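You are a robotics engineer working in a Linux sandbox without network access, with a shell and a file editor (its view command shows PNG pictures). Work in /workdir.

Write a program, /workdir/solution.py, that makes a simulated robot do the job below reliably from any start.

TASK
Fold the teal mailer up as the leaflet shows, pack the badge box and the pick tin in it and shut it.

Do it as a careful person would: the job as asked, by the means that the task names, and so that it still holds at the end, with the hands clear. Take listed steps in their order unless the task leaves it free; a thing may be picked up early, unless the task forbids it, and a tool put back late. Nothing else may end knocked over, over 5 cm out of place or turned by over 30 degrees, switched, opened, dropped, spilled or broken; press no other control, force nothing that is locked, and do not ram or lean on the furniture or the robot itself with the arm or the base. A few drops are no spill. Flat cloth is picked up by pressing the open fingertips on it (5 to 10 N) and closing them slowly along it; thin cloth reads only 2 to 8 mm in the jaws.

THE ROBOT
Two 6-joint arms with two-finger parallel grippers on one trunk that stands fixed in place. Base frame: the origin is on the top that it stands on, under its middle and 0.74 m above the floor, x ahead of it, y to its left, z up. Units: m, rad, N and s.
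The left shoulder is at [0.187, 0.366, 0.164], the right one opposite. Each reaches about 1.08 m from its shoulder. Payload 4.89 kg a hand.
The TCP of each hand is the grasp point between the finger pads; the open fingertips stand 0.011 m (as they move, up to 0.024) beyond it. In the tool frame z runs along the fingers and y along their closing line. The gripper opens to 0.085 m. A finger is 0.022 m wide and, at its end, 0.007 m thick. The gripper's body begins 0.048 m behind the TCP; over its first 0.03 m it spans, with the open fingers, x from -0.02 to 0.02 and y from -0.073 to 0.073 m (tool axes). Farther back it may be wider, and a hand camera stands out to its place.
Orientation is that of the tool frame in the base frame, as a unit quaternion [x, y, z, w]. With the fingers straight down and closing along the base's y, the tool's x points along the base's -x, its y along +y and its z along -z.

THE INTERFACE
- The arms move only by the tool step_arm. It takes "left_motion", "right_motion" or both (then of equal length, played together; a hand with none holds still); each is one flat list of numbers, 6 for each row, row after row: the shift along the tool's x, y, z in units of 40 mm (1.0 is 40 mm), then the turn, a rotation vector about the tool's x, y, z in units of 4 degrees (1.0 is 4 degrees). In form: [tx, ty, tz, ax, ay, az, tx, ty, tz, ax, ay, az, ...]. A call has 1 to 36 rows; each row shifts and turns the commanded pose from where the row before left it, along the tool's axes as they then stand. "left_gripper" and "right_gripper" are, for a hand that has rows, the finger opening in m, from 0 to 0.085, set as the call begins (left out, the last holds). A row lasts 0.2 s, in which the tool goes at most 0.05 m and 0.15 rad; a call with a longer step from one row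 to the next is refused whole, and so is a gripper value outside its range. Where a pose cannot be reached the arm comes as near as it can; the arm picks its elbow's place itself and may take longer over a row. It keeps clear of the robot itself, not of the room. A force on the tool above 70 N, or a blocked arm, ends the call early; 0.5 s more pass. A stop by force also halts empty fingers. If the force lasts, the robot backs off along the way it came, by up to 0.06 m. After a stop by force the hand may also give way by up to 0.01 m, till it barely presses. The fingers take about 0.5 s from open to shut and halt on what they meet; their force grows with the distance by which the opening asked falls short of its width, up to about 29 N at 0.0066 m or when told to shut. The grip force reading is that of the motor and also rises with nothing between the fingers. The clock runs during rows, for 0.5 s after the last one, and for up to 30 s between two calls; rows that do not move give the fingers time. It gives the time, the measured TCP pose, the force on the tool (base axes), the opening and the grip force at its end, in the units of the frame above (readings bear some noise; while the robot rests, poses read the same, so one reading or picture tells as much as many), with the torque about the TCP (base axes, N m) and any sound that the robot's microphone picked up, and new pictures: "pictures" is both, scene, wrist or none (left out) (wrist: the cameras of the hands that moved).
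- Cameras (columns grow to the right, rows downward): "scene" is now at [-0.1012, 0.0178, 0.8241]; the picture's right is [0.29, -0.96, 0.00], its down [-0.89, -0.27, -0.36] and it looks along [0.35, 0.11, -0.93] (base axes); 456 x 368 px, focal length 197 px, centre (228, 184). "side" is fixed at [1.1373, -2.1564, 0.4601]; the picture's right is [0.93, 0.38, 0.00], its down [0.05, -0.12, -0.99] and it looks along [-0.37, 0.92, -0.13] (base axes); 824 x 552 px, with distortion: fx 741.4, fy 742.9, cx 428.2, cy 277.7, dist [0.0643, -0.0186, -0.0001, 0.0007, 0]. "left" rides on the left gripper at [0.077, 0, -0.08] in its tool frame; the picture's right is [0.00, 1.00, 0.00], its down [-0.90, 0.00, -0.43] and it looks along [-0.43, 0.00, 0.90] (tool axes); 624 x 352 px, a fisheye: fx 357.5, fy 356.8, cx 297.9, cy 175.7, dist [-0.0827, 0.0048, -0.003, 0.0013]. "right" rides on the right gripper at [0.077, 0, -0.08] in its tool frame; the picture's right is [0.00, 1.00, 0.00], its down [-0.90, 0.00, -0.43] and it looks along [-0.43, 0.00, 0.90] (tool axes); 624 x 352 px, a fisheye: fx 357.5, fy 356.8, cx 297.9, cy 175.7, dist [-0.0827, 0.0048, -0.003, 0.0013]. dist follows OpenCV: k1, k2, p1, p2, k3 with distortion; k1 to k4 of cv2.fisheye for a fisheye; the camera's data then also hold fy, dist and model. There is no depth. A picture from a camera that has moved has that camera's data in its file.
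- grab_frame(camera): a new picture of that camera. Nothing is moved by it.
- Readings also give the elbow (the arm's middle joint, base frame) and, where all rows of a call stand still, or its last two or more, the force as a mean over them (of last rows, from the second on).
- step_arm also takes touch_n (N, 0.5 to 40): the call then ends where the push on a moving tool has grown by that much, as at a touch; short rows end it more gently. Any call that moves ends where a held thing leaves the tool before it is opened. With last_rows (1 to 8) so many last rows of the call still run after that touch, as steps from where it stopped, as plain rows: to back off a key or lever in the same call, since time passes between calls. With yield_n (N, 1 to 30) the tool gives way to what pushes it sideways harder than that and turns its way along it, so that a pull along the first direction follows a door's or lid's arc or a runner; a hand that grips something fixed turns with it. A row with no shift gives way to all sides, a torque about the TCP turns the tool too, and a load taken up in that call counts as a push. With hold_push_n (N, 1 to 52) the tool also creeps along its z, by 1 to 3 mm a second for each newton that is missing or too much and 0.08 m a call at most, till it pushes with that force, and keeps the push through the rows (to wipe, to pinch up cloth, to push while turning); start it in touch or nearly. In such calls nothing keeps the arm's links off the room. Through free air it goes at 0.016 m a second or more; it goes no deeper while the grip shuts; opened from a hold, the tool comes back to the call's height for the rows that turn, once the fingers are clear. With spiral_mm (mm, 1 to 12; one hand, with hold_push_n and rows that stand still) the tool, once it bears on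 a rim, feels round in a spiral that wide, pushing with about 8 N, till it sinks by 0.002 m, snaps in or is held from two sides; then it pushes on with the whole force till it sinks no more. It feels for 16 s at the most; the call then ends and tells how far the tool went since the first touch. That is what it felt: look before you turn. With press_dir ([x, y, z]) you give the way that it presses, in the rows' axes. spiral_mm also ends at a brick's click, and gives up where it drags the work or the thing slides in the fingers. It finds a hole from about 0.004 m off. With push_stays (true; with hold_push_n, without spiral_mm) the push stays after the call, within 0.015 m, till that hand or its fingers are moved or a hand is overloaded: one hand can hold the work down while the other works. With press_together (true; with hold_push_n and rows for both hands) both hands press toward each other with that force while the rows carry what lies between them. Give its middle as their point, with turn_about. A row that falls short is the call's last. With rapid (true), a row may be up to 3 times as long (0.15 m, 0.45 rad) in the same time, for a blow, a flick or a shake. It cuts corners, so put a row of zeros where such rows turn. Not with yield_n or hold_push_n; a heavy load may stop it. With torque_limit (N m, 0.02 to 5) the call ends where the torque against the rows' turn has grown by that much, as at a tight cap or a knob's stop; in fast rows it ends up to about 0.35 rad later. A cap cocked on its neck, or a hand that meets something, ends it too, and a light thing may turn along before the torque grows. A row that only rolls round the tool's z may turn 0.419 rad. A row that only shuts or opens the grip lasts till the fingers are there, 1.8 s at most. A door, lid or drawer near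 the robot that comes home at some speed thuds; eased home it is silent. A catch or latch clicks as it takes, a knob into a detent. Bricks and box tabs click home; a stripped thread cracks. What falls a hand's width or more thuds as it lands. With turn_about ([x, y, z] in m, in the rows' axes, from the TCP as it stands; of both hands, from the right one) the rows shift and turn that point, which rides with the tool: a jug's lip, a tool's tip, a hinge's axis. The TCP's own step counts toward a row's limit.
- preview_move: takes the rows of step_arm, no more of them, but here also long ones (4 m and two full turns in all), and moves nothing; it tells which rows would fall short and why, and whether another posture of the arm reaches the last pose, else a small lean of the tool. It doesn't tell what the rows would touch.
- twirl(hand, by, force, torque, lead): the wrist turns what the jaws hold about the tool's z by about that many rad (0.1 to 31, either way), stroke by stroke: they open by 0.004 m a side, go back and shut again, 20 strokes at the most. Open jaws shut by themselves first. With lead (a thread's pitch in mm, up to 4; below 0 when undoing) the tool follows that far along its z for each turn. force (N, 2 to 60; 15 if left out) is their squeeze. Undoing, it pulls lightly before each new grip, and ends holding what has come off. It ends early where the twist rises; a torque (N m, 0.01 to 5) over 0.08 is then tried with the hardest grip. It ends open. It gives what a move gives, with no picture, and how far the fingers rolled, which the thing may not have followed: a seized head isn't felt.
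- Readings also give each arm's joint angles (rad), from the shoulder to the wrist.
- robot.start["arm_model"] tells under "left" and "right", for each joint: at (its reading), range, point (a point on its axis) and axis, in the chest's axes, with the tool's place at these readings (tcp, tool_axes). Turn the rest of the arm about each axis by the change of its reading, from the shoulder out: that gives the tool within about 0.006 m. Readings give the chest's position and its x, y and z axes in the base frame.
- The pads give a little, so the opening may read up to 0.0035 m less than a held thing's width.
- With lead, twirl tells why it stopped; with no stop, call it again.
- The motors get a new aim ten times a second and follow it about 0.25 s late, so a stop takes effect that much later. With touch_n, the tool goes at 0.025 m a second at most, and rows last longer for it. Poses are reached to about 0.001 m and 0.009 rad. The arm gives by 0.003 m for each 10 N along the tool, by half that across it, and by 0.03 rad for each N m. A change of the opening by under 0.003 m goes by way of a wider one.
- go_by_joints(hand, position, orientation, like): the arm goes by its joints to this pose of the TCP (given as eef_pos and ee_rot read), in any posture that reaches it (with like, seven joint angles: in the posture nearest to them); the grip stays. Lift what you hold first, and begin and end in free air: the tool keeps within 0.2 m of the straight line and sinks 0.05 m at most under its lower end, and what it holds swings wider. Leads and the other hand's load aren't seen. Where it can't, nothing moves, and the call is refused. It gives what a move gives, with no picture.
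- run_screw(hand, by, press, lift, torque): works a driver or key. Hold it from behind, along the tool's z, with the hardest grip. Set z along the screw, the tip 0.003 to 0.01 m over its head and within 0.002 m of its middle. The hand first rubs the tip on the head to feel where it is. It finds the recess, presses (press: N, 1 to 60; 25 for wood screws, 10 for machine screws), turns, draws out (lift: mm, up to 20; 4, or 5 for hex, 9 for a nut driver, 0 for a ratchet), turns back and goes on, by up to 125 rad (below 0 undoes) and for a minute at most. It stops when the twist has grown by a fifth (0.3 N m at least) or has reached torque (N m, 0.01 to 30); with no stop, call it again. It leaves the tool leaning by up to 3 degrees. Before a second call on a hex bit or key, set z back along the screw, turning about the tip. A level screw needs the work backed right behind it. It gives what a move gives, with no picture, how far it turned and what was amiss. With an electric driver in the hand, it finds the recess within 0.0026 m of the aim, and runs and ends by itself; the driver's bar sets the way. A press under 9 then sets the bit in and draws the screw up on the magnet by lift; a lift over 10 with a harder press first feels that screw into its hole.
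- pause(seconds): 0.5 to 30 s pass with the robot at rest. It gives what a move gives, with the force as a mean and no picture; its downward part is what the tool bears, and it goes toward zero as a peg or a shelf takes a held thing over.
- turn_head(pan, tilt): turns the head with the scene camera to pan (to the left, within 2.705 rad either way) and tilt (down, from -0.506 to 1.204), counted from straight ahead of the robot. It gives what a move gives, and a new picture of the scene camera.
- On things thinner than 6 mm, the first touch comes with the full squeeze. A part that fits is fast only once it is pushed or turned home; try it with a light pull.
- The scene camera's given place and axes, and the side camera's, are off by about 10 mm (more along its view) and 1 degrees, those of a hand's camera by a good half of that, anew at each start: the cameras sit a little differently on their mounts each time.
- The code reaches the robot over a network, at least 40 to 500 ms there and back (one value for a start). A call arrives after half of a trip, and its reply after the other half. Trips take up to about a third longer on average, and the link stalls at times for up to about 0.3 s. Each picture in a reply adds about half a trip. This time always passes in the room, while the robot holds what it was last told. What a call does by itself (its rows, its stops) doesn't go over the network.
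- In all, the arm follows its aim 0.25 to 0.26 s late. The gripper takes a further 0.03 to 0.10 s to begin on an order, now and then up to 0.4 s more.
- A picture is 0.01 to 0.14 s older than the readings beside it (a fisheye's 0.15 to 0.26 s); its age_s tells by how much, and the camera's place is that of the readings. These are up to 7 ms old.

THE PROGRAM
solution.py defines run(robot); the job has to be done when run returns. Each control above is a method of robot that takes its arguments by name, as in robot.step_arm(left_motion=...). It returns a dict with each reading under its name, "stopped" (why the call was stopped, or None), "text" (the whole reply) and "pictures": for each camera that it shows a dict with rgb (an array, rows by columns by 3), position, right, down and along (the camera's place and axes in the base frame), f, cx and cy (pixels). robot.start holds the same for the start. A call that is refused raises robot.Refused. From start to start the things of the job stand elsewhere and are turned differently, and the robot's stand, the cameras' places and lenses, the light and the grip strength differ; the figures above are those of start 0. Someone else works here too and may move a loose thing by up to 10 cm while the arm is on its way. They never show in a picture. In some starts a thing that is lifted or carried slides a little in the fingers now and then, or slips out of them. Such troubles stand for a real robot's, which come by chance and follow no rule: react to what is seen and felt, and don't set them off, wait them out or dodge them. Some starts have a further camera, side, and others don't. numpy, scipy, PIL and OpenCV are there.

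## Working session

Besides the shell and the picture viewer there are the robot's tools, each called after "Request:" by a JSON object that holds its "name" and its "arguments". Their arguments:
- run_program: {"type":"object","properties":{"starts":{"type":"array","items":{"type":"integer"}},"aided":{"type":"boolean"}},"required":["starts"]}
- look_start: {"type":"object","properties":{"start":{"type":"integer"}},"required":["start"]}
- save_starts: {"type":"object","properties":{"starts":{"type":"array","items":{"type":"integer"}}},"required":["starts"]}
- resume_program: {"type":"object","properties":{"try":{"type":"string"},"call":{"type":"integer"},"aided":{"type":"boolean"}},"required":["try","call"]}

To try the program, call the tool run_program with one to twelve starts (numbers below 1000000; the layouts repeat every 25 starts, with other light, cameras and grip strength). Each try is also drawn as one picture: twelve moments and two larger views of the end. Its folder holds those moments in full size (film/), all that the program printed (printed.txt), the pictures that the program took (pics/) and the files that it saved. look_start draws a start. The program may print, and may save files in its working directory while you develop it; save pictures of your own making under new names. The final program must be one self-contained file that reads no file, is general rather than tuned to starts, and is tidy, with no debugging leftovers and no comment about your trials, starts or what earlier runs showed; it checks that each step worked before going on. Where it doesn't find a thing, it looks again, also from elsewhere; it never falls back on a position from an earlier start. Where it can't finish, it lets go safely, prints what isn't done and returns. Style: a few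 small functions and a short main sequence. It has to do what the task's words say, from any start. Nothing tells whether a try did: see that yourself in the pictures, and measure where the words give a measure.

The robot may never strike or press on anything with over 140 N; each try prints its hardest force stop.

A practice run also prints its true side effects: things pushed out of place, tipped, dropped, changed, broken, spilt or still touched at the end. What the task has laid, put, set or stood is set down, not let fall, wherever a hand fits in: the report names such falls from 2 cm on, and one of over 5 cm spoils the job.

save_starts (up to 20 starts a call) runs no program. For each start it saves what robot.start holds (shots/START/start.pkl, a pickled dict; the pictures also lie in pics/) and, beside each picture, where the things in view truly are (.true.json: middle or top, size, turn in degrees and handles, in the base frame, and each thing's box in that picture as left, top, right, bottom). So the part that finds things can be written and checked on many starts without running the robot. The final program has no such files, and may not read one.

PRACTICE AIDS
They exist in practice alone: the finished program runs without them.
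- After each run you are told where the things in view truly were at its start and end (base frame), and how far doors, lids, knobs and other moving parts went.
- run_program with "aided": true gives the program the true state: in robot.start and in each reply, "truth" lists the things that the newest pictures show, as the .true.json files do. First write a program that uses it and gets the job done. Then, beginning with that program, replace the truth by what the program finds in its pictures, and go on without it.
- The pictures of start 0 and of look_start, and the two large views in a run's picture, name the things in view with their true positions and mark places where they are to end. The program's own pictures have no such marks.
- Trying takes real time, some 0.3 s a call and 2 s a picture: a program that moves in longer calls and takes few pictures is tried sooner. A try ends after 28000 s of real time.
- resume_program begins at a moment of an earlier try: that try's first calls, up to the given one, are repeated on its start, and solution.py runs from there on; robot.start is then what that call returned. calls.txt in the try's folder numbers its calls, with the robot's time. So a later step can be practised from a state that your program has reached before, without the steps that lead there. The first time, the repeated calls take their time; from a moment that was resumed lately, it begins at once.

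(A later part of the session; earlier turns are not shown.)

```bash
cd /workdir; L(){ sed -n "/=== call $2$/,/=== call/p" runs/086_start$1/log.txt | cut -c1-200 | grep -v "^  fit"; }; echo 3102; L 3102 274 | tail -n +14; echo 3109; L 3109 311 | tail -n +16; echo 3124; L 3124 306 | tail -n +16; echo 3103; L 3103 341 | tail -n +4; echo good 3107; L 3107 298 | tail -n +16
```

```text
3102
  296 8 l (218 -0 0) g0 F(15 1 1)  H42/28 
  297 9 l (188 -1 52) g0 F(4 1 3) i+=50 t+=12 H43/28 
  298 10 l (231 1 36) g0 F(-1 0 0) i+=21 t+=-0 H43/28 
  301 11 l (226 0 4) g0 F(0 -1 1)  H44/28 
  302 12 l (190 0 37) g0 F(0 0 -0) i+=34 o+=9 t+=7 H43/28 
  303 13 l (97 2 62) g0 F(1 1 0) B=84 eB+=89 i+=22 o+=88 t+=2 H43/28 
  304 14 l (75 1 70) g0 F(-1 -0 4) i+=69 t+=17 H43/28 
  305 15 l (71 1 62) g0 F(-0 2 14) i+=35 t+=85 H44/28 M(-0 -2 -0 0)
  307 16 l (69 0 61) g0 F(1 4 17) eB+=91 t+=94 H42/28 M(1 -2 -0 0)
  308 17 l (106 0 130) g0 F(1 0 0) t+=53 H41/28 M(1 -2 -0 0)
    stopped: stopped in row 8 (right hand): the force on the tool passed its limit at 70 N (the readings are from after the stop); the commanded pose is now the me
  309 18 l! (74 82 182) g0 F(-1 -0 -0) B=82 tuck=10  M(-2 -1 1 0)
[the left hand stopped: stopped in row 8 (right hand): the force on the tool passed its limit at 70 N (the read]
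-> 90% (17 0 21) err(-0.7 1.7 -0.1) i+71/36 t+21/53
  now (0.353 0.061 97) F=86 B=82 tuck=10 eF+=70 eB+=80 o+=49 t+=21 i+=71 eF-=82 eB-=77 t=618 cpu=5
=== call 318
3109
  335 10 l (230 -0 36) g0 F(0 -0 0) i+=22 t+=-0 H42/28 
  337 11 l (225 -0 4) g0 F(0 -0 0)  H41/28 
  338 12 l (189 1 39) g0 F(0 1 -1) i+=35 o+=9 t+=7 H42/28 
  339 13 l (97 -0 64) g0 F(1 0 1) B=85 eB+=89 eF+=89 i+=22 o+=87 t+=3 H42/28 
  340 14 l (76 0 72) g0 F(-0 -1 5) i+=62 o+=89 t+=15 H41/28 
  341 15 l (72 0 65) g0 F(-0 2 16) i+=50 t+=51 H41/28 
  343 16 l (69 -0 62) g0 F(0 1 12) i+=37 t+=84 H41/28 
  344 17 l (106 0 131) g0 F(-1 0 0) eF+=87 t+=47 H41/28 
  345 18 l (46 102 248) g0 F(1 0 1) B=87 eB+=84 H42/28 
  346 19 l (59 -74 46) g0 F(-0 -0 -1) o+=50 H40/28 
  347 20 l (59 -61 47) g0 F(0 -3 -1) F=92 H41/28 
  348 21 l (59 -89 97) g0 F(1 1 -0) F=88 H41/28 
  349 22 l (116 10 56) g85 F(0 0 0) i+=45 o+=41 t+=57 H40/28 
  350 23 l (52 10 74) g85 F(2 1 -0) B=85 eB+=89 eF+=89 i+=36 o+=89 t+=47 H42/28 
  351 24 l (59 10 69) g66 F(1 0 -0)  H41/28 
  352 25 l (67 11 64) g49 F(1 1 -0)  H40/28 
  353 26 l (60 37 44) g49 F(1 0 1) i+=53 t+=71 H41/28 
  354 27 l (66 37 39) g37 F(2 1 2) i+=61 t+=77 H41/28 
  355 28 l (71 36 37) g28 F(2 0 3) i+=67 t+=83 H41/28 
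  356 29 l (75 36 34) g20 F(2 0 1) i+=74 t+=89 H41/28 
  357 30 l (77 36 35) g18 F(-4 -2 4) i+=82 t+=84 H41/28 
  358 31 l (77 36 35) g16 F(-3 0 5) i+=89 t+=80 H40/28 
  359 32 l (78 36 35) g16 F(-5 5 35)  H40/28 
  360 33 l (79 38 93) g26 F(-1 0 -0) eB+=83 eF+=87 i+=52 o+=52 t+=50 H41/28 
-> 95% (13 15 30) err(-0.4 0.1 -0.2) tuck17/12 eF-82/86 eF+83/87
  now (0.211 -0.057 56) F=86 B=84 tuck=17 eF+=70 eB+=81 o+=52 t+=49 i+=52 eF-=82 eB-=81 t=776 cpu=4
=== call 368
3124
  329 10 l (231 1 35) g0 F(0 -0 -0) i+=21 t+=-1 H43/28 
  332 11 l (225 0 3) g0 F(-0 -1 -1)  H42/28 
  333 12 l (190 -0 37) g0 F(0 1 -0) i+=35 o+=8 t+=6 H42/28 
  334 13 l (98 0 63) g0 F(1 1 4) B=85 eB+=89 F=87 eF+=89 i+=23 o+=86 t+=2 H42/28 
  335 14 l (77 1 70) g0 F(0 0 4) i+=70 t+=15 H42/28 
  336 15 l (73 0 62) g0 F(1 5 16) i+=33 t+=86 H42/28 
  338 16 l (70 0 61) g0 F(1 3 14) t+=96 H42/28 
  339 17 l (106 2 130) g0 F(0 0 -0) i+=36 t+=55 H42/28 
  340 18 l (47 103 244) g0 F(1 -0 0) B=88 eB+=84 eF+=85 H42/28 
  341 19 l (61 -74 45) g0 F(0 -1 0) o+=48 H42/28 
  342 20 l (60 -62 45) g0 F(0 -3 -1) F=91 eF+=87 H41/28 
  343 21 l (59 -89 97) g0 F(-0 0 0) F=88 eF+=85 H41/28 
  344 22 l (118 10 55) g85 F(-1 0 0) i+=43 o+=43 t+=63 H42/28 
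  345 23 l (53 10 72) g85 F(0 -1 1) B=85 eB+=89 eF+=89 i+=37 o+=88 t+=54 H41/28 
  346 24 l (61 10 67) g66 F(1 -1 -1)  H43/28 
  347 25 l (69 11 62) g49 F(1 -1 0)  H42/28 
  348 26 l (61 36 42) g49 F(0 -1 1) i+=50 t+=76 H43/28 
  349 27 l (67 36 36) g36 F(1 0 -0) i+=57 t+=84 H42/28 
    stopped: stopped in row 2 (left hand): the held thing left the tool; the commanded pose is now the measured one
  351 28 l (72 36 34) g28 F(0 0 -1) i+=62 t+=90 H42/28 
  352 29 l (75 36 33) g21 F(-2 3 8) i+=69 t+=93 H41/28 
  353 30 l (77 35 34) g19 F(-8 2 7) i+=79 t+=86 H42/28 
  354 31 l (77 35 34) g19 F(-9 -0 8)  H41/28 
  355 32 l (77 35 34) g19 F(-8 6 37)  H41/28 
  356 33 l (80 39 94) g26 F(-0 0 0) eB+=82 eF+=85 i+=46 o+=50 t+=55 H41/28 
-> 92% (9 15 27) err(-0.6 -0.0 0.4) eF+80/85 eB+79/82
-> 91% (17 32 52) err(-0.2 -0.0 0.3) i+49/46 eF+80/85 eB+79/82
  now (0.249 0.026 57) F=85 B=85 tuck=14 eF+=70 eB+=79 o+=51 t+=54 i+=49 eF-=83 eB-=80 t=803 cpu=11
=== call 369
3103
  353 - r (-44 7 10) g0 F(-0 0 1) eB+=84  
  354 - r (-45 5 6) g0 F(-3 5 40)   
  355 0 l (46 104 248) g0 F(0 -1 -0) B=87 tuck=13 H43/28 
  356 1 l (58 -73 46) g0 F(-0 -0 -1) o+=47 H43/28 
  357 2 l (59 -60 46) g0 F(2 -2 -0) F=93 eF+=88 H42/28 
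  358 3 l (59 -88 96) g0 F(-0 1 -0) F=88 H43/28 
  359 4 l (118 11 57) g85 F(-0 -1 1) i+=40 o+=40 t+=60 H43/28 
  360 5 l (51 12 75) g85 F(1 -1 -1) eB+=90 i+=38 o+=90 t+=56 H44/28 
  361 6 l (60 11 70) g67 F(1 0 1)  H43/28 
  362 7 l (67 12 64) g49 F(1 1 0)  H43/28 
  363 8 l (61 38 43) g51 F(1 0 0) i+=49 t+=75 H43/28 
    stopped: stopped in row 2 (left hand): the held thing left the tool; the commanded pose is now the measured one
  365 9 l (67 36 37) g36 F(1 -2 2) i+=56 t+=84 H42/28 
  366 10 l (72 36 35) g27 F(1 -0 2) i+=60 t+=92 H43/28 
  367 11 l (75 36 34) g21 F(-0 2 11) i+=64 t+=96 H43/28 
  368 12 l (76 36 34) g20 F(-9 -0 9) i+=71 t+=92 H42/28 
  369 13 l (77 36 34) g20 F(-13 1 12)  H42/28 
  370 14 l (76 36 28) g21 F(-14 3 33) i+=74 t+=90 H43/28 
  371 15 l (78 40 93) g26 F(-1 -1 -1) eB+=84 i+=41 o+=51 t+=56 H42/28 
-> 94% (13 15 26) err(-0.6 0.5 -0.1) i+21/41 t+74/56 eF-81/85 eF+70/86
  now (0.271 0.129 55) F=85 B=86 tuck=15 eF+=70 eB+=82 o+=51 t+=74 i+=21 eF-=81 eB-=77 t=775 cpu=5
=== call 379
good 3107
  321 10 l (228 -1 35) g0 F(0 -0 0) i+=21 t+=-0 H43/28 
  323 11 l (225 -1 4) g0 F(-0 -0 -0)  H43/28 
  324 12 l (189 -1 39) g0 F(1 -0 -0) i+=35 o+=9 t+=7 H43/28 
  325 13 l (99 0 63) g0 F(1 -0 2) B=81 eB+=88 F=84 eF+=89 i+=22 o+=85 t+=2 H42/28 M(-1 -2 0 0)
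  326 14 l (79 -1 71) g0 F(-0 1 6) i+=63 o+=89 t+=16 H43/28 M(-1 -2 0 0)
  327 15 l (74 -1 62) g0 F(1 5 17) i+=37 t+=81 H42/28 M(-1 -2 0 0)
  329 16 l (72 -2 62) g0 F(-0 5 19) eB+=95 i+=35 H42/28 M(-1 -2 0 0)
  330 17 l (107 -0 129) g0 F(1 -1 -1) t+=47 H43/28 M(-1 -2 0 0)
  331 18 l (46 103 243) g0 F(0 0 -0) B=88 eB+=84 eB-=80 H42/28 M(-1 -2 0 0)
  332 19 l (61 -74 46) g0 F(-0 -0 0) o+=48 H42/28 M(-1 -2 0 0)
  333 20 l (61 -61 46) g0 F(1 -0 -1) F=92 H42/28 M(-0 -2 0 0)
  334 21 l (61 -89 94) g0 F(0 0 -0) F=88 H42/28 M(-0 -2 0 0)
  335 22 l (117 11 54) g85 F(0 1 0) eB+=82 i+=47 o+=38 t+=59 H43/28 M(-0 -2 0 0)
  336 23 l (52 11 73) g85 F(1 0 0) B=85 eB+=89 i+=35 o+=86 t+=46 H42/28 M(-0 -2 0 0)
  337 24 l (61 11 68) g66 F(0 1 -1)  H42/28 M(-0 -2 0 0)
  338 25 l (68 10 63) g49 F(1 0 -1)  H42/28 M(-0 -2 0 0)
  339 26 l (61 35 42) g49 F(-0 -1 0) i+=54 o+=89 t+=72 H41/28 M(-0 -2 0 0)
  340 27 l (67 35 37) g36 F(0 0 1) i+=62 t+=79 H42/28 M(-0 -2 0 0)
  341 28 l (72 35 34) g26 F(-0 0 1) i+=67 t+=88 H42/28 M(-0 -2 0 0)
  342 29 l (74 35 33) g20 F(-3 2 5) i+=70 t+=93 H42/28 M(-0 -2 0 0)
  343 30 l (76 35 34) g17 F(-7 1 8) i+=88 t+=80 H42/28 M(-0 -2 0 0)
  344 31 l (80 35 33) g10 F(-2 0 7) i+=102 t+=78 H42/28 M(-0 -2 0 0)
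    heard: click, click
  345 32 l (80 33 19) g10 F(-1 4 33) i+=89 t+=91 H41/28 M(-0 -2 0 0)
  346 33 l (79 38 94) g26 F(-0 -0 -0)  H41/28 M(-0 -2 0 0)
-> 94% (94 2) err(0.5 0.7 0.2) tuck15/11 eF-84/88 lid1/5
  now (0.297 0.149 81) F=85 B=87 tuck=15 eF-=84 eB-=77 L+ t=797 cpu=2
=== call 354
```

```bash
cd /workdir; wc -l kin.py rig.py model.py moves.py eyes.py table.py plan.py job.py; cat kin.py rig.py
```

```text
   53 kin.py
  283 rig.py
   79 model.py
  482 moves.py
  208 eyes.py
  124 table.py
  151 plan.py
  321 job.py
 1701 total
import numpy as np
from scipy.spatial.transform import Rotation
UP = np.array([0.0, 0.0, 1.0])
def unit(v):
    v = np.asarray(v, float)
    return v / np.linalg.norm(v, axis=-1, keepdims=True)
def dot(a, b):
    return (a * b).sum(-1)
class Arm:
    def __init__(self, model, chest):
        p = np.array(model["point"]) + chest
        axis = np.array(model["axis"])
        self.base = p[0]
        self.flip = np.array([1.0, axis[0][2], 1.0])
        across = unit(axis[1]) * self.flip[1]
        flat = lambda v: np.linalg.norm(v - across * (v @ across))
        self.upper, self.fore = flat(p[3] - p[1]), flat(p[4] - p[3])
        self.offset = (p[5] - p[0]) @ across
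        self.link = (p[6] - p[5]) @ unit(axis[5]) * -self.flip[1]
        self.tool = (model["tcp"] + chest - p[5]) @ np.array(model["tool_axes"])[2]
        self.range = np.array(model["range"])[[0, 1, 3, 4, 5, 6]]
        self.widest_pan = np.abs(self.range[0]).min()
    def joints(self, p, R):
        x, z = R[..., 0] * self.flip, R[..., 2] * self.flip
        w = (p - self.base) * self.flip - self.tool * z
        with np.errstate(invalid="ignore"):
            pan = np.arctan2(w[..., 1], w[..., 0]) - np.arcsin(self.offset / np.hypot(w[..., 0], w[..., 1]))
            f = np.stack([np.cos(pan), np.sin(pan), 0 * pan], -1)
            n = np.cross(UP, f)
            u = unit(np.cross(z, n))
            a, b = dot(w - self.link * u, f), (w - self.link * u)[..., 2]
            elbow = np.arccos((a * a + b * b - self.upper ** 2 - self.fore ** 2) / (2 * self.upper * self.fore))
        lift = np.arctan2(a, b) - np.arctan2(self.fore * np.sin(elbow), self.upper + self.fore * np.cos(elbow))
        pitch = np.arctan2(-u[..., 2], dot(u, f))
        roll = np.arctan2(-dot(x, np.cross(z, u)), -dot(x, u))
        return np.stack([pan, lift, elbow, lift + elbow - pitch, np.arccos(dot(z, n)), roll], -1)
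    def chain(self, q):
        c = lambda a: np.cos(a)[..., None]
        s = lambda a: np.sin(a)[..., None]
        pan, lift, elbow, wrist, swing, roll = np.moveaxis(q, -1, 0)
        f = np.stack([np.cos(pan), np.sin(pan), 0 * pan], -1)
        n = np.cross(UP, f)
        pitch = lift + elbow - wrist
        u = f * c(pitch) - UP * s(pitch)
        z = -(f * s(pitch) + UP * c(pitch)) * s(swing) + n * c(swing)
        x = -u * c(roll) - np.cross(z, u) * s(roll)
        e = self.upper * (f * s(lift) + UP * c(lift))
        w1 = e + self.fore * (f * s(lift + elbow) + UP * c(lift + elbow))
        w2 = w1 + self.offset * n
        w3 = w2 + self.link * u
        pts = np.stack([0 * n, self.offset * n, e + self.offset * n, e, w1, w2, w3, w3 + self.tool * z], -2)
        x, z = x * self.flip, z * self.flip
        return self.base + pts * self.flip, np.stack([x, np.cross(z, x), z], -1)
HANDS = ("left", "right")
LINK_RADII = np.array([70, 65, 58, 63, 48, 51, 51, 45, 40, 20, 12, 12, 25]) / 1000
BERTHS = LINK_RADII + np.array([18, 32, 22, 12, 13, 11, 6, 0, 2, 0, 0, 0, -3]) / 1000
BULKY = [4, 5, 6, 7, 8, 12]
POST = np.array([[[0, 0, 0], [0, 0, 0.22]], [[0, 0, 0.22], [-0.1, 0, 0.8]],
                 [[0, 0, 0.08], [0.05, 0, 0.08]], [[-0.1, 0, 0.78], [-0.1, 0, 0.84]]], float)
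POST_RADII = np.array([0.045, 0.039, 0.032, 0.11])
JOINT_PACE = np.array([3.0, 3.0, 2.5, 1.5, 1.2, 1.0])
JOINT_SPREAD = np.array([0.4, 0.25, 0.3, 0.4, 0.2, 0.6])
GIVE, OPEN = 0.0003, 0.085
WAITING_PANS = np.radians([-70, -140, -25, 5])


class Stuck(Exception):
    """A step cannot be carried out as planned."""


def opposite(hand):
    return HANDS[hand == "left"]


def reach(gap):
    """How far the fingertips stand beyond the TCP at an opening."""
    return np.sqrt(0.0575 ** 2 - (gap / 2 - 0.0055) ** 2) - 0.033


def hand_capsules(p, R, gap):
    """End points of the capsules that enclose the gripper's body, knuckles, fingers and camera."""
    shut = np.array([[(0, 0, -160), (0, 0, -90)], [(0, -43, -68), (0, 43, -68)], [(0, -2, 5), (0, -43, -60)],
                     [(0, 2, 5), (0, 43, -60)], [(30, 0, -120), (80, 0, -95)]]) / 1000
    spread = np.multiply.outer([[0, 0], [-0.14, 0.14], [-0.5, -0.14], [0.5, 0.14], [0, 0]], (0, 1, 0))
    return p[..., None, None, :] + np.einsum("...ij,...cej->...cei", R, shut + np.multiply.outer(gap, spread))


def capsules(arm, q, gap):
    """End points of the capsules that enclose an arm, from its column to its hand camera."""
    P, R = arm.chain(q)
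    hand = hand_capsules(P[..., 7, :], R, gap)
    line = np.concatenate([P[..., :1, :] * [1, 1, 0], P[..., :7, :], hand[..., 0, :1, :]], -2)
    return np.concatenate([np.stack([line[..., :-1, :], line[..., 1:, :]], -2), hand], -3)


def clear_of(links, radii, points):
    """Least distance between a set of capsules and a cloud of points."""
    ends = np.nan_to_num(links).reshape(-1, 3)
    points = points[((points > ends.min(0) - 0.11) & (points < ends.max(0) + 0.11)).all(1)]
    if not len(points):
        return np.ones(links.shape[:-3])
    a, d = links[..., 0, :], links[..., 1, :] - links[..., 0, :]
    along, dd = d @ points.T - dot(d, a)[..., None], dot(d, d)[..., None]
    t = np.clip(along / dd, 0, 1)
    square = dot(points, points) - 2 * a @ points.T + dot(a, a)[..., None] - 2 * t * along + t * t * dd
    return (np.sqrt(np.abs(square.min(-1))) - radii).min(-1)


def apart(a, radii_a, b, radii_b):
    """Least distance between two sets of capsules."""
    p, q = a[..., :, None, 0, :], b[..., None, :, 0, :]
    d, e, r = a[..., :, None, 1, :] - p, b[..., None, :, 1, :] - q, p - q
    dd, ee, de, dr, er = dot(d, d), dot(e, e) + 1e-12, dot(d, e), dot(d, r), dot(e, r)
    s = np.clip((de * er - ee * dr) / (dd * ee - de * de + 1e-12), 0, 1)
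    t = np.clip((de * s + er) / ee, 0, 1)
    s = np.clip((de * t - dr) / dd, 0, 1)
    between = np.linalg.norm(r + s[..., None] * d - t[..., None] * e, axis=-1)
    return (between - radii_a[:, None] - radii_b).min((-2, -1))


def berth(a, b):
    """Room between two arms beyond what the robot itself keeps."""
    return apart(a[..., 2:, :, :], BERTHS[2:], b, BERTHS + 0.025 * (np.arange(len(BERTHS)) == 2))


def waiting(arm):
    """Postures in which an arm is drawn up out of the way."""
    pans = np.clip(WAITING_PANS, arm.range[0, 0] + 0.1, arm.range[0, 1] - 0.1)
    return np.array([[pan, *np.radians([-12, 75, 63, 90, 0])] for pan in dict.fromkeys(pans)])


def posed(arm, q):
    points, R = arm.chain(q)
    return points[-1], R


def idle(arm, links):
    """The first waiting pose that leaves another arm's postures enough room, and that room."""
    q = waiting(arm)
    room = berth(links[None], capsules(arm, q, OPEN)[:, None]).min(1)
    best = np.minimum(room, 0.04).argmax()
    return room[best], posed(arm, q[best])


def freedom(arm, q, links):
    """Room left to the joint limits, the head post and the arm's own lower links, in metres."""
    limits = (np.minimum(q - arm.range[:, 0], arm.range[:, 1] - q).min(-1) - 0.04) * 0.2
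    bent = np.minimum((np.sin(q[..., 4]) - 0.3) * 0.2, (2.77 - q[..., 2]) * 0.4)
    post = apart(links[..., 2:, :, :], LINK_RADII[2:], POST, POST_RADII)
    own = apart(links[..., 6:, :, :], BERTHS[6:], links[..., :3, :, :], BERTHS[:3])
    return np.nan_to_num(np.min([limits, bent, post, own], 0), nan=-1.0)


class Rig:
    """Both arms: keeps the commanded poses, plans free moves and sends rows."""

    def __init__(self, robot):
        self.robot, self.last = robot, robot.start
        model, chest = robot.start["arm_model"], np.array(robot.start["chest position"])
        self.arms = {h: Arm(model[h], chest) for h in HANDS}
        self.gap = {h: min(max(robot.start[h + "_finger_gap"], 0.0), OPEN) for h in HANDS}
        self.aim = {h: self.pose(h) for h in HANDS}
        self.things, self.laden, self.clicks = np.zeros((0, 3)), None, 0
        self.random = np.random.default_rng(0)

    def pose(self, hand):
        return np.array(self.last[hand + "_eef_pos"]), Rotation.from_quat(self.last[hand + "_ee_rot"]).as_matrix()

    def force(self, hand):
        return np.array(self.last[hand + "_force"])

    def links(self, hand):
        arm = self.arms[hand]
        return capsules(arm, arm.joints(*self.aim[hand]), self.gap[hand])

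    def drawn_up(self, hand):
        return capsules(self.arms[hand], waiting(self.arms[hand])[0], OPEN)

    def pause(self, seconds):
        self.last = self.robot.pause(seconds=seconds)

    def fence(self, points):
        """Limit the arms' pan so that their shoulders do not swing into tall things."""
        for hand, arm in self.arms.items():
            q = np.tile(arm.joints(*self.aim[hand]), (701, 1))
            q[:, 0] += np.arange(-350, 351) * 0.015
            room = clear_of(capsules(arm, q, 0)[:, 1:2], LINK_RADII[1:2], points)
            free, _ = ndimage.label((room >= min(0.002, room[350] - 0.002)) & (abs(q[:, 0]) < arm.widest_pan))
            arm.range[0] = np.clip(q[free == free[350], 0][[0, -1]] + [-0.08, 0.08], -arm.widest_pan, arm.widest_pan)

    def rows(self, hand, way, step, turn):
        p, R = self.aim[hand]
        rows = []
        for q, Q in way:
            twist = Rotation.from_matrix(R.T @ Q).as_rotvec()
            n = max(1, int(np.ceil(max(np.linalg.norm(q - p) / step, np.linalg.norm(twist) / turn))))
            shift, spin = (q - p) / n, Rotation.from_rotvec(twist / n).as_matrix()
            for _ in range(n):
                row = np.r_[R.T @ shift / 0.04, twist / n / np.radians(4)]
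                p, R = p + shift, R @ spin
                rows.append((row, (p, R)))
        return rows

    def follow(self, hand, way, gap=None, step=0.045, turn=0.14, **options):
        """Lead the TCP through poses. Returns why it was stopped, or None."""
        if gap is not None:
            self.gap[hand] = float(gap)
        rows = self.rows(hand, way, step, turn)
        for i in range(0, len(rows), 36):
            part = rows[i:i + 36]
            motion = {hand + "_motion": [float(v) for row, _ in part for v in row], hand + "_gripper": self.gap[hand]}
            self.last = self.robot.step_arm(**motion, **options)
            self.clicks += self.last["text"].partition("heard:")[2].partition("\n")[0].count("click")
            self.aim[hand] = part[-1][1]
            missed = np.linalg.norm(self.pose(hand)[0] - GIVE * self.force(hand) - self.aim[hand][0]) > 0.02
            if "hold_push_n" in options:
                p, R = self.pose(hand)
                self.aim[hand], missed = (p - GIVE * self.force(hand), R), False
            if self.last["stopped"] or missed:
                self.aim[hand] = self.pose(hand)
                return self.last["stopped"] or "fell short"
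        return None

    def wait(self, hand, rows=2, gap=None, **options):
        return self.follow(hand, [self.aim[hand]] * rows, gap, **options)

    def settle(self, hand, within=0.0008):
        """In free air, take out the difference between the commanded and the measured pose."""
        goal = self.aim[hand]
        for _ in range(2):
            p, R = self.pose(hand)
            if np.linalg.norm(p - goal[0]) < within and np.abs(R - goal[1]).max() < 0.012:
                return
            self.aim[hand] = p, R
            self.follow(hand, [goal])

    def room(self, hand, q, gap, others):
        """Room around the arm, in metres, for each posture in q."""
        arm = self.arms[hand]
        links = capsules(arm, q, gap)
        room = np.minimum(freedom(arm, q, links), berth(links, others))
        room = np.minimum(room, (links[:, 4:, :, 2].min(-1) - LINK_RADII[4:]).min(-1))
        room = np.minimum(room, clear_of(links[:, 2:], LINK_RADII[2:] + 0.005, self.things))
        if hand == self.laden:
            tips = links[:, 10:12, 0]
            room = np.minimum(room, clear_of((0.6 * tips + 0.4 * tips[:, ::-1])[:, None], 0.045, self.things))
        return np.nan_to_num(room, nan=-1.0)

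    def route(self, hand, poses, gap, others, margin=0.02):
        """Postures of a clear way between two poses, found by growing a tree of ways from each; or None."""
        arm = self.arms[hand]
        ends = np.array([arm.joints(*pose) for pose in poses])
        tight = self.room(hand, ends, gap, others)
        if not np.isfinite(ends).all() or tight[1] < -0.012:
            return None
        length = lambda a, b: np.linalg.norm((b - a) * JOINT_PACE, axis=-1)
        line = lambda a, b: np.linspace(a, b, int(length(a, b) / 0.07) + 2)[1:]

        def clear(a, b):
            q = line(a, b)
            need = np.minimum(margin, (tight + 0.02 * length(q[:, None], ends)).min(1) - 0.003)
            return all((self.room(hand, q[i::6], gap, others) >= need[i::6]).all() for i in range(min(6, len(q))))

        trees, lifts = [[[q]] for q in ends], (0, 0.05, 0.11, 0.2)
        for i in range(500):
            side, (p, R) = i % 2, poses[i % 2]
            if i < 2 * len(lifts):
                way, q = trees[side][0], arm.joints(p + UP * lifts[i // 2], R)
            else:
                way = trees[side][self.random.integers(len(trees[side]))]
                pull = (ends[1 - side] - way[-1]) * self.random.uniform(0, 0.5)
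                q = way[-1] + self.random.uniform(0.1, 1) * (pull + self.random.normal(0, 1, 6) * JOINT_SPREAD)
            if not np.isfinite(q).all() or not clear(way[-1], q):
                continue
            trees[side].append(way + [q])
            rest = min(trees[1 - side], key=lambda other: length(other[-1], q))
            if clear(q, rest[-1]):
                corners, out = (way + [q] + rest[::-1])[::1 - 2 * side], []
                while len(corners) > 1:
                    skip = next((k for k in range(len(corners) - 1, 1, -1) if clear(corners[0], corners[k])), 1)
                    out.append(line(corners[0], corners[skip]))
                    corners = corners[skip:]
                return np.vstack(out)
        return None

    def sequence(self, stops, at, seen, margin):
        """Moves of one arm at a time that bring both to their last stop, by way of the others if need be."""
        if all(at[hand] == len(stops[hand]) - 1 for hand in HANDS):
            return []
        links = lambda hand, i: capsules(self.arms[hand], self.arms[hand].joints(*stops[hand][i][0]), stops[hand][i][1])
        for back, (hand, other) in itertools.product(range(1, 5), (HANDS, HANDS[::-1])):
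            then, others = at | {hand: len(stops[hand]) - back}, links(other, at[other])
            if then[hand] <= at[hand] or then in seen:
                continue
            if berth(links(hand, then[hand]), others) < min(margin, berth(links(hand, -1), links(other, -1))):
                continue
            (start, gap), (goal, new_gap) = stops[hand][at[hand]], stops[hand][then[hand]]
            q = self.route(hand, (start, goal), min(gap, new_gap), others, margin)
            if q is not None:
                seen.append(then)
                rest = self.sequence(stops, then, seen, margin)
                if rest is not None:
                    return [(hand, q, goal, new_gap)] + rest
        return None

    def travel(self, hand, postures, goal, gap):
        P, R = self.arms[hand].chain(postures)
        way, (p, Q) = [], self.aim[hand]
        for i in range(len(P) - 1):
            if np.linalg.norm(P[i + 1, -1] - p) > 0.045 or np.trace(Q.T @ R[i + 1]) < 1 + 2 * np.cos(0.14):
                p, Q = P[i, -1], R[i]
                way.append((p, Q))
        why = self.follow(hand, way + [goal], min(gap, self.gap[hand]))
        return why or gap > self.gap[hand] and self.wait(hand, 1, gap)

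    def arrange(self, goals):
        """Bring the hands through free air to their goals, each a pose and an opening; one with none waits aside."""
        for hand, other in (HANDS, HANDS[::-1]):
            if hand not in goals:
                arm, (pose, gap) = self.arms[other], goals[other]
                goals = goals | {hand: (idle(self.arms[hand], capsules(arm, arm.joints(*pose)[None], gap))[1], self.gap[hand])}
        for margin in (0.02, 0.008, 0.002):
            if any(np.linalg.norm(self.links(hand)[3].mean(0) - self.last[hand + "_elbow"]) > 0.2 for hand in HANDS):
                raise Stuck("an arm is not in the posture that was planned")
            stops = {}
            for hand, arm in self.arms.items():
                now, goal = (self.aim[hand], self.gap[hand]), goals[hand]
                there = np.allclose(np.vstack(now[0]), np.vstack(goal[0])) and now[1] == goal[1]
                aside = [(posed(arm, q), now[1]) for q in waiting(arm)[::-1] if q[0] > -2]
                stops[hand] = [now] if there else [now, *aside, goal]
            moves = self.sequence(stops, dict.fromkeys(HANDS, 0), [], margin)
            if moves is not None and not any(self.travel(*move) for move in moves):
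                return
            if self.last["stopped"] and self.laden:
                break
        raise Stuck("the arms did not get to their places")
```

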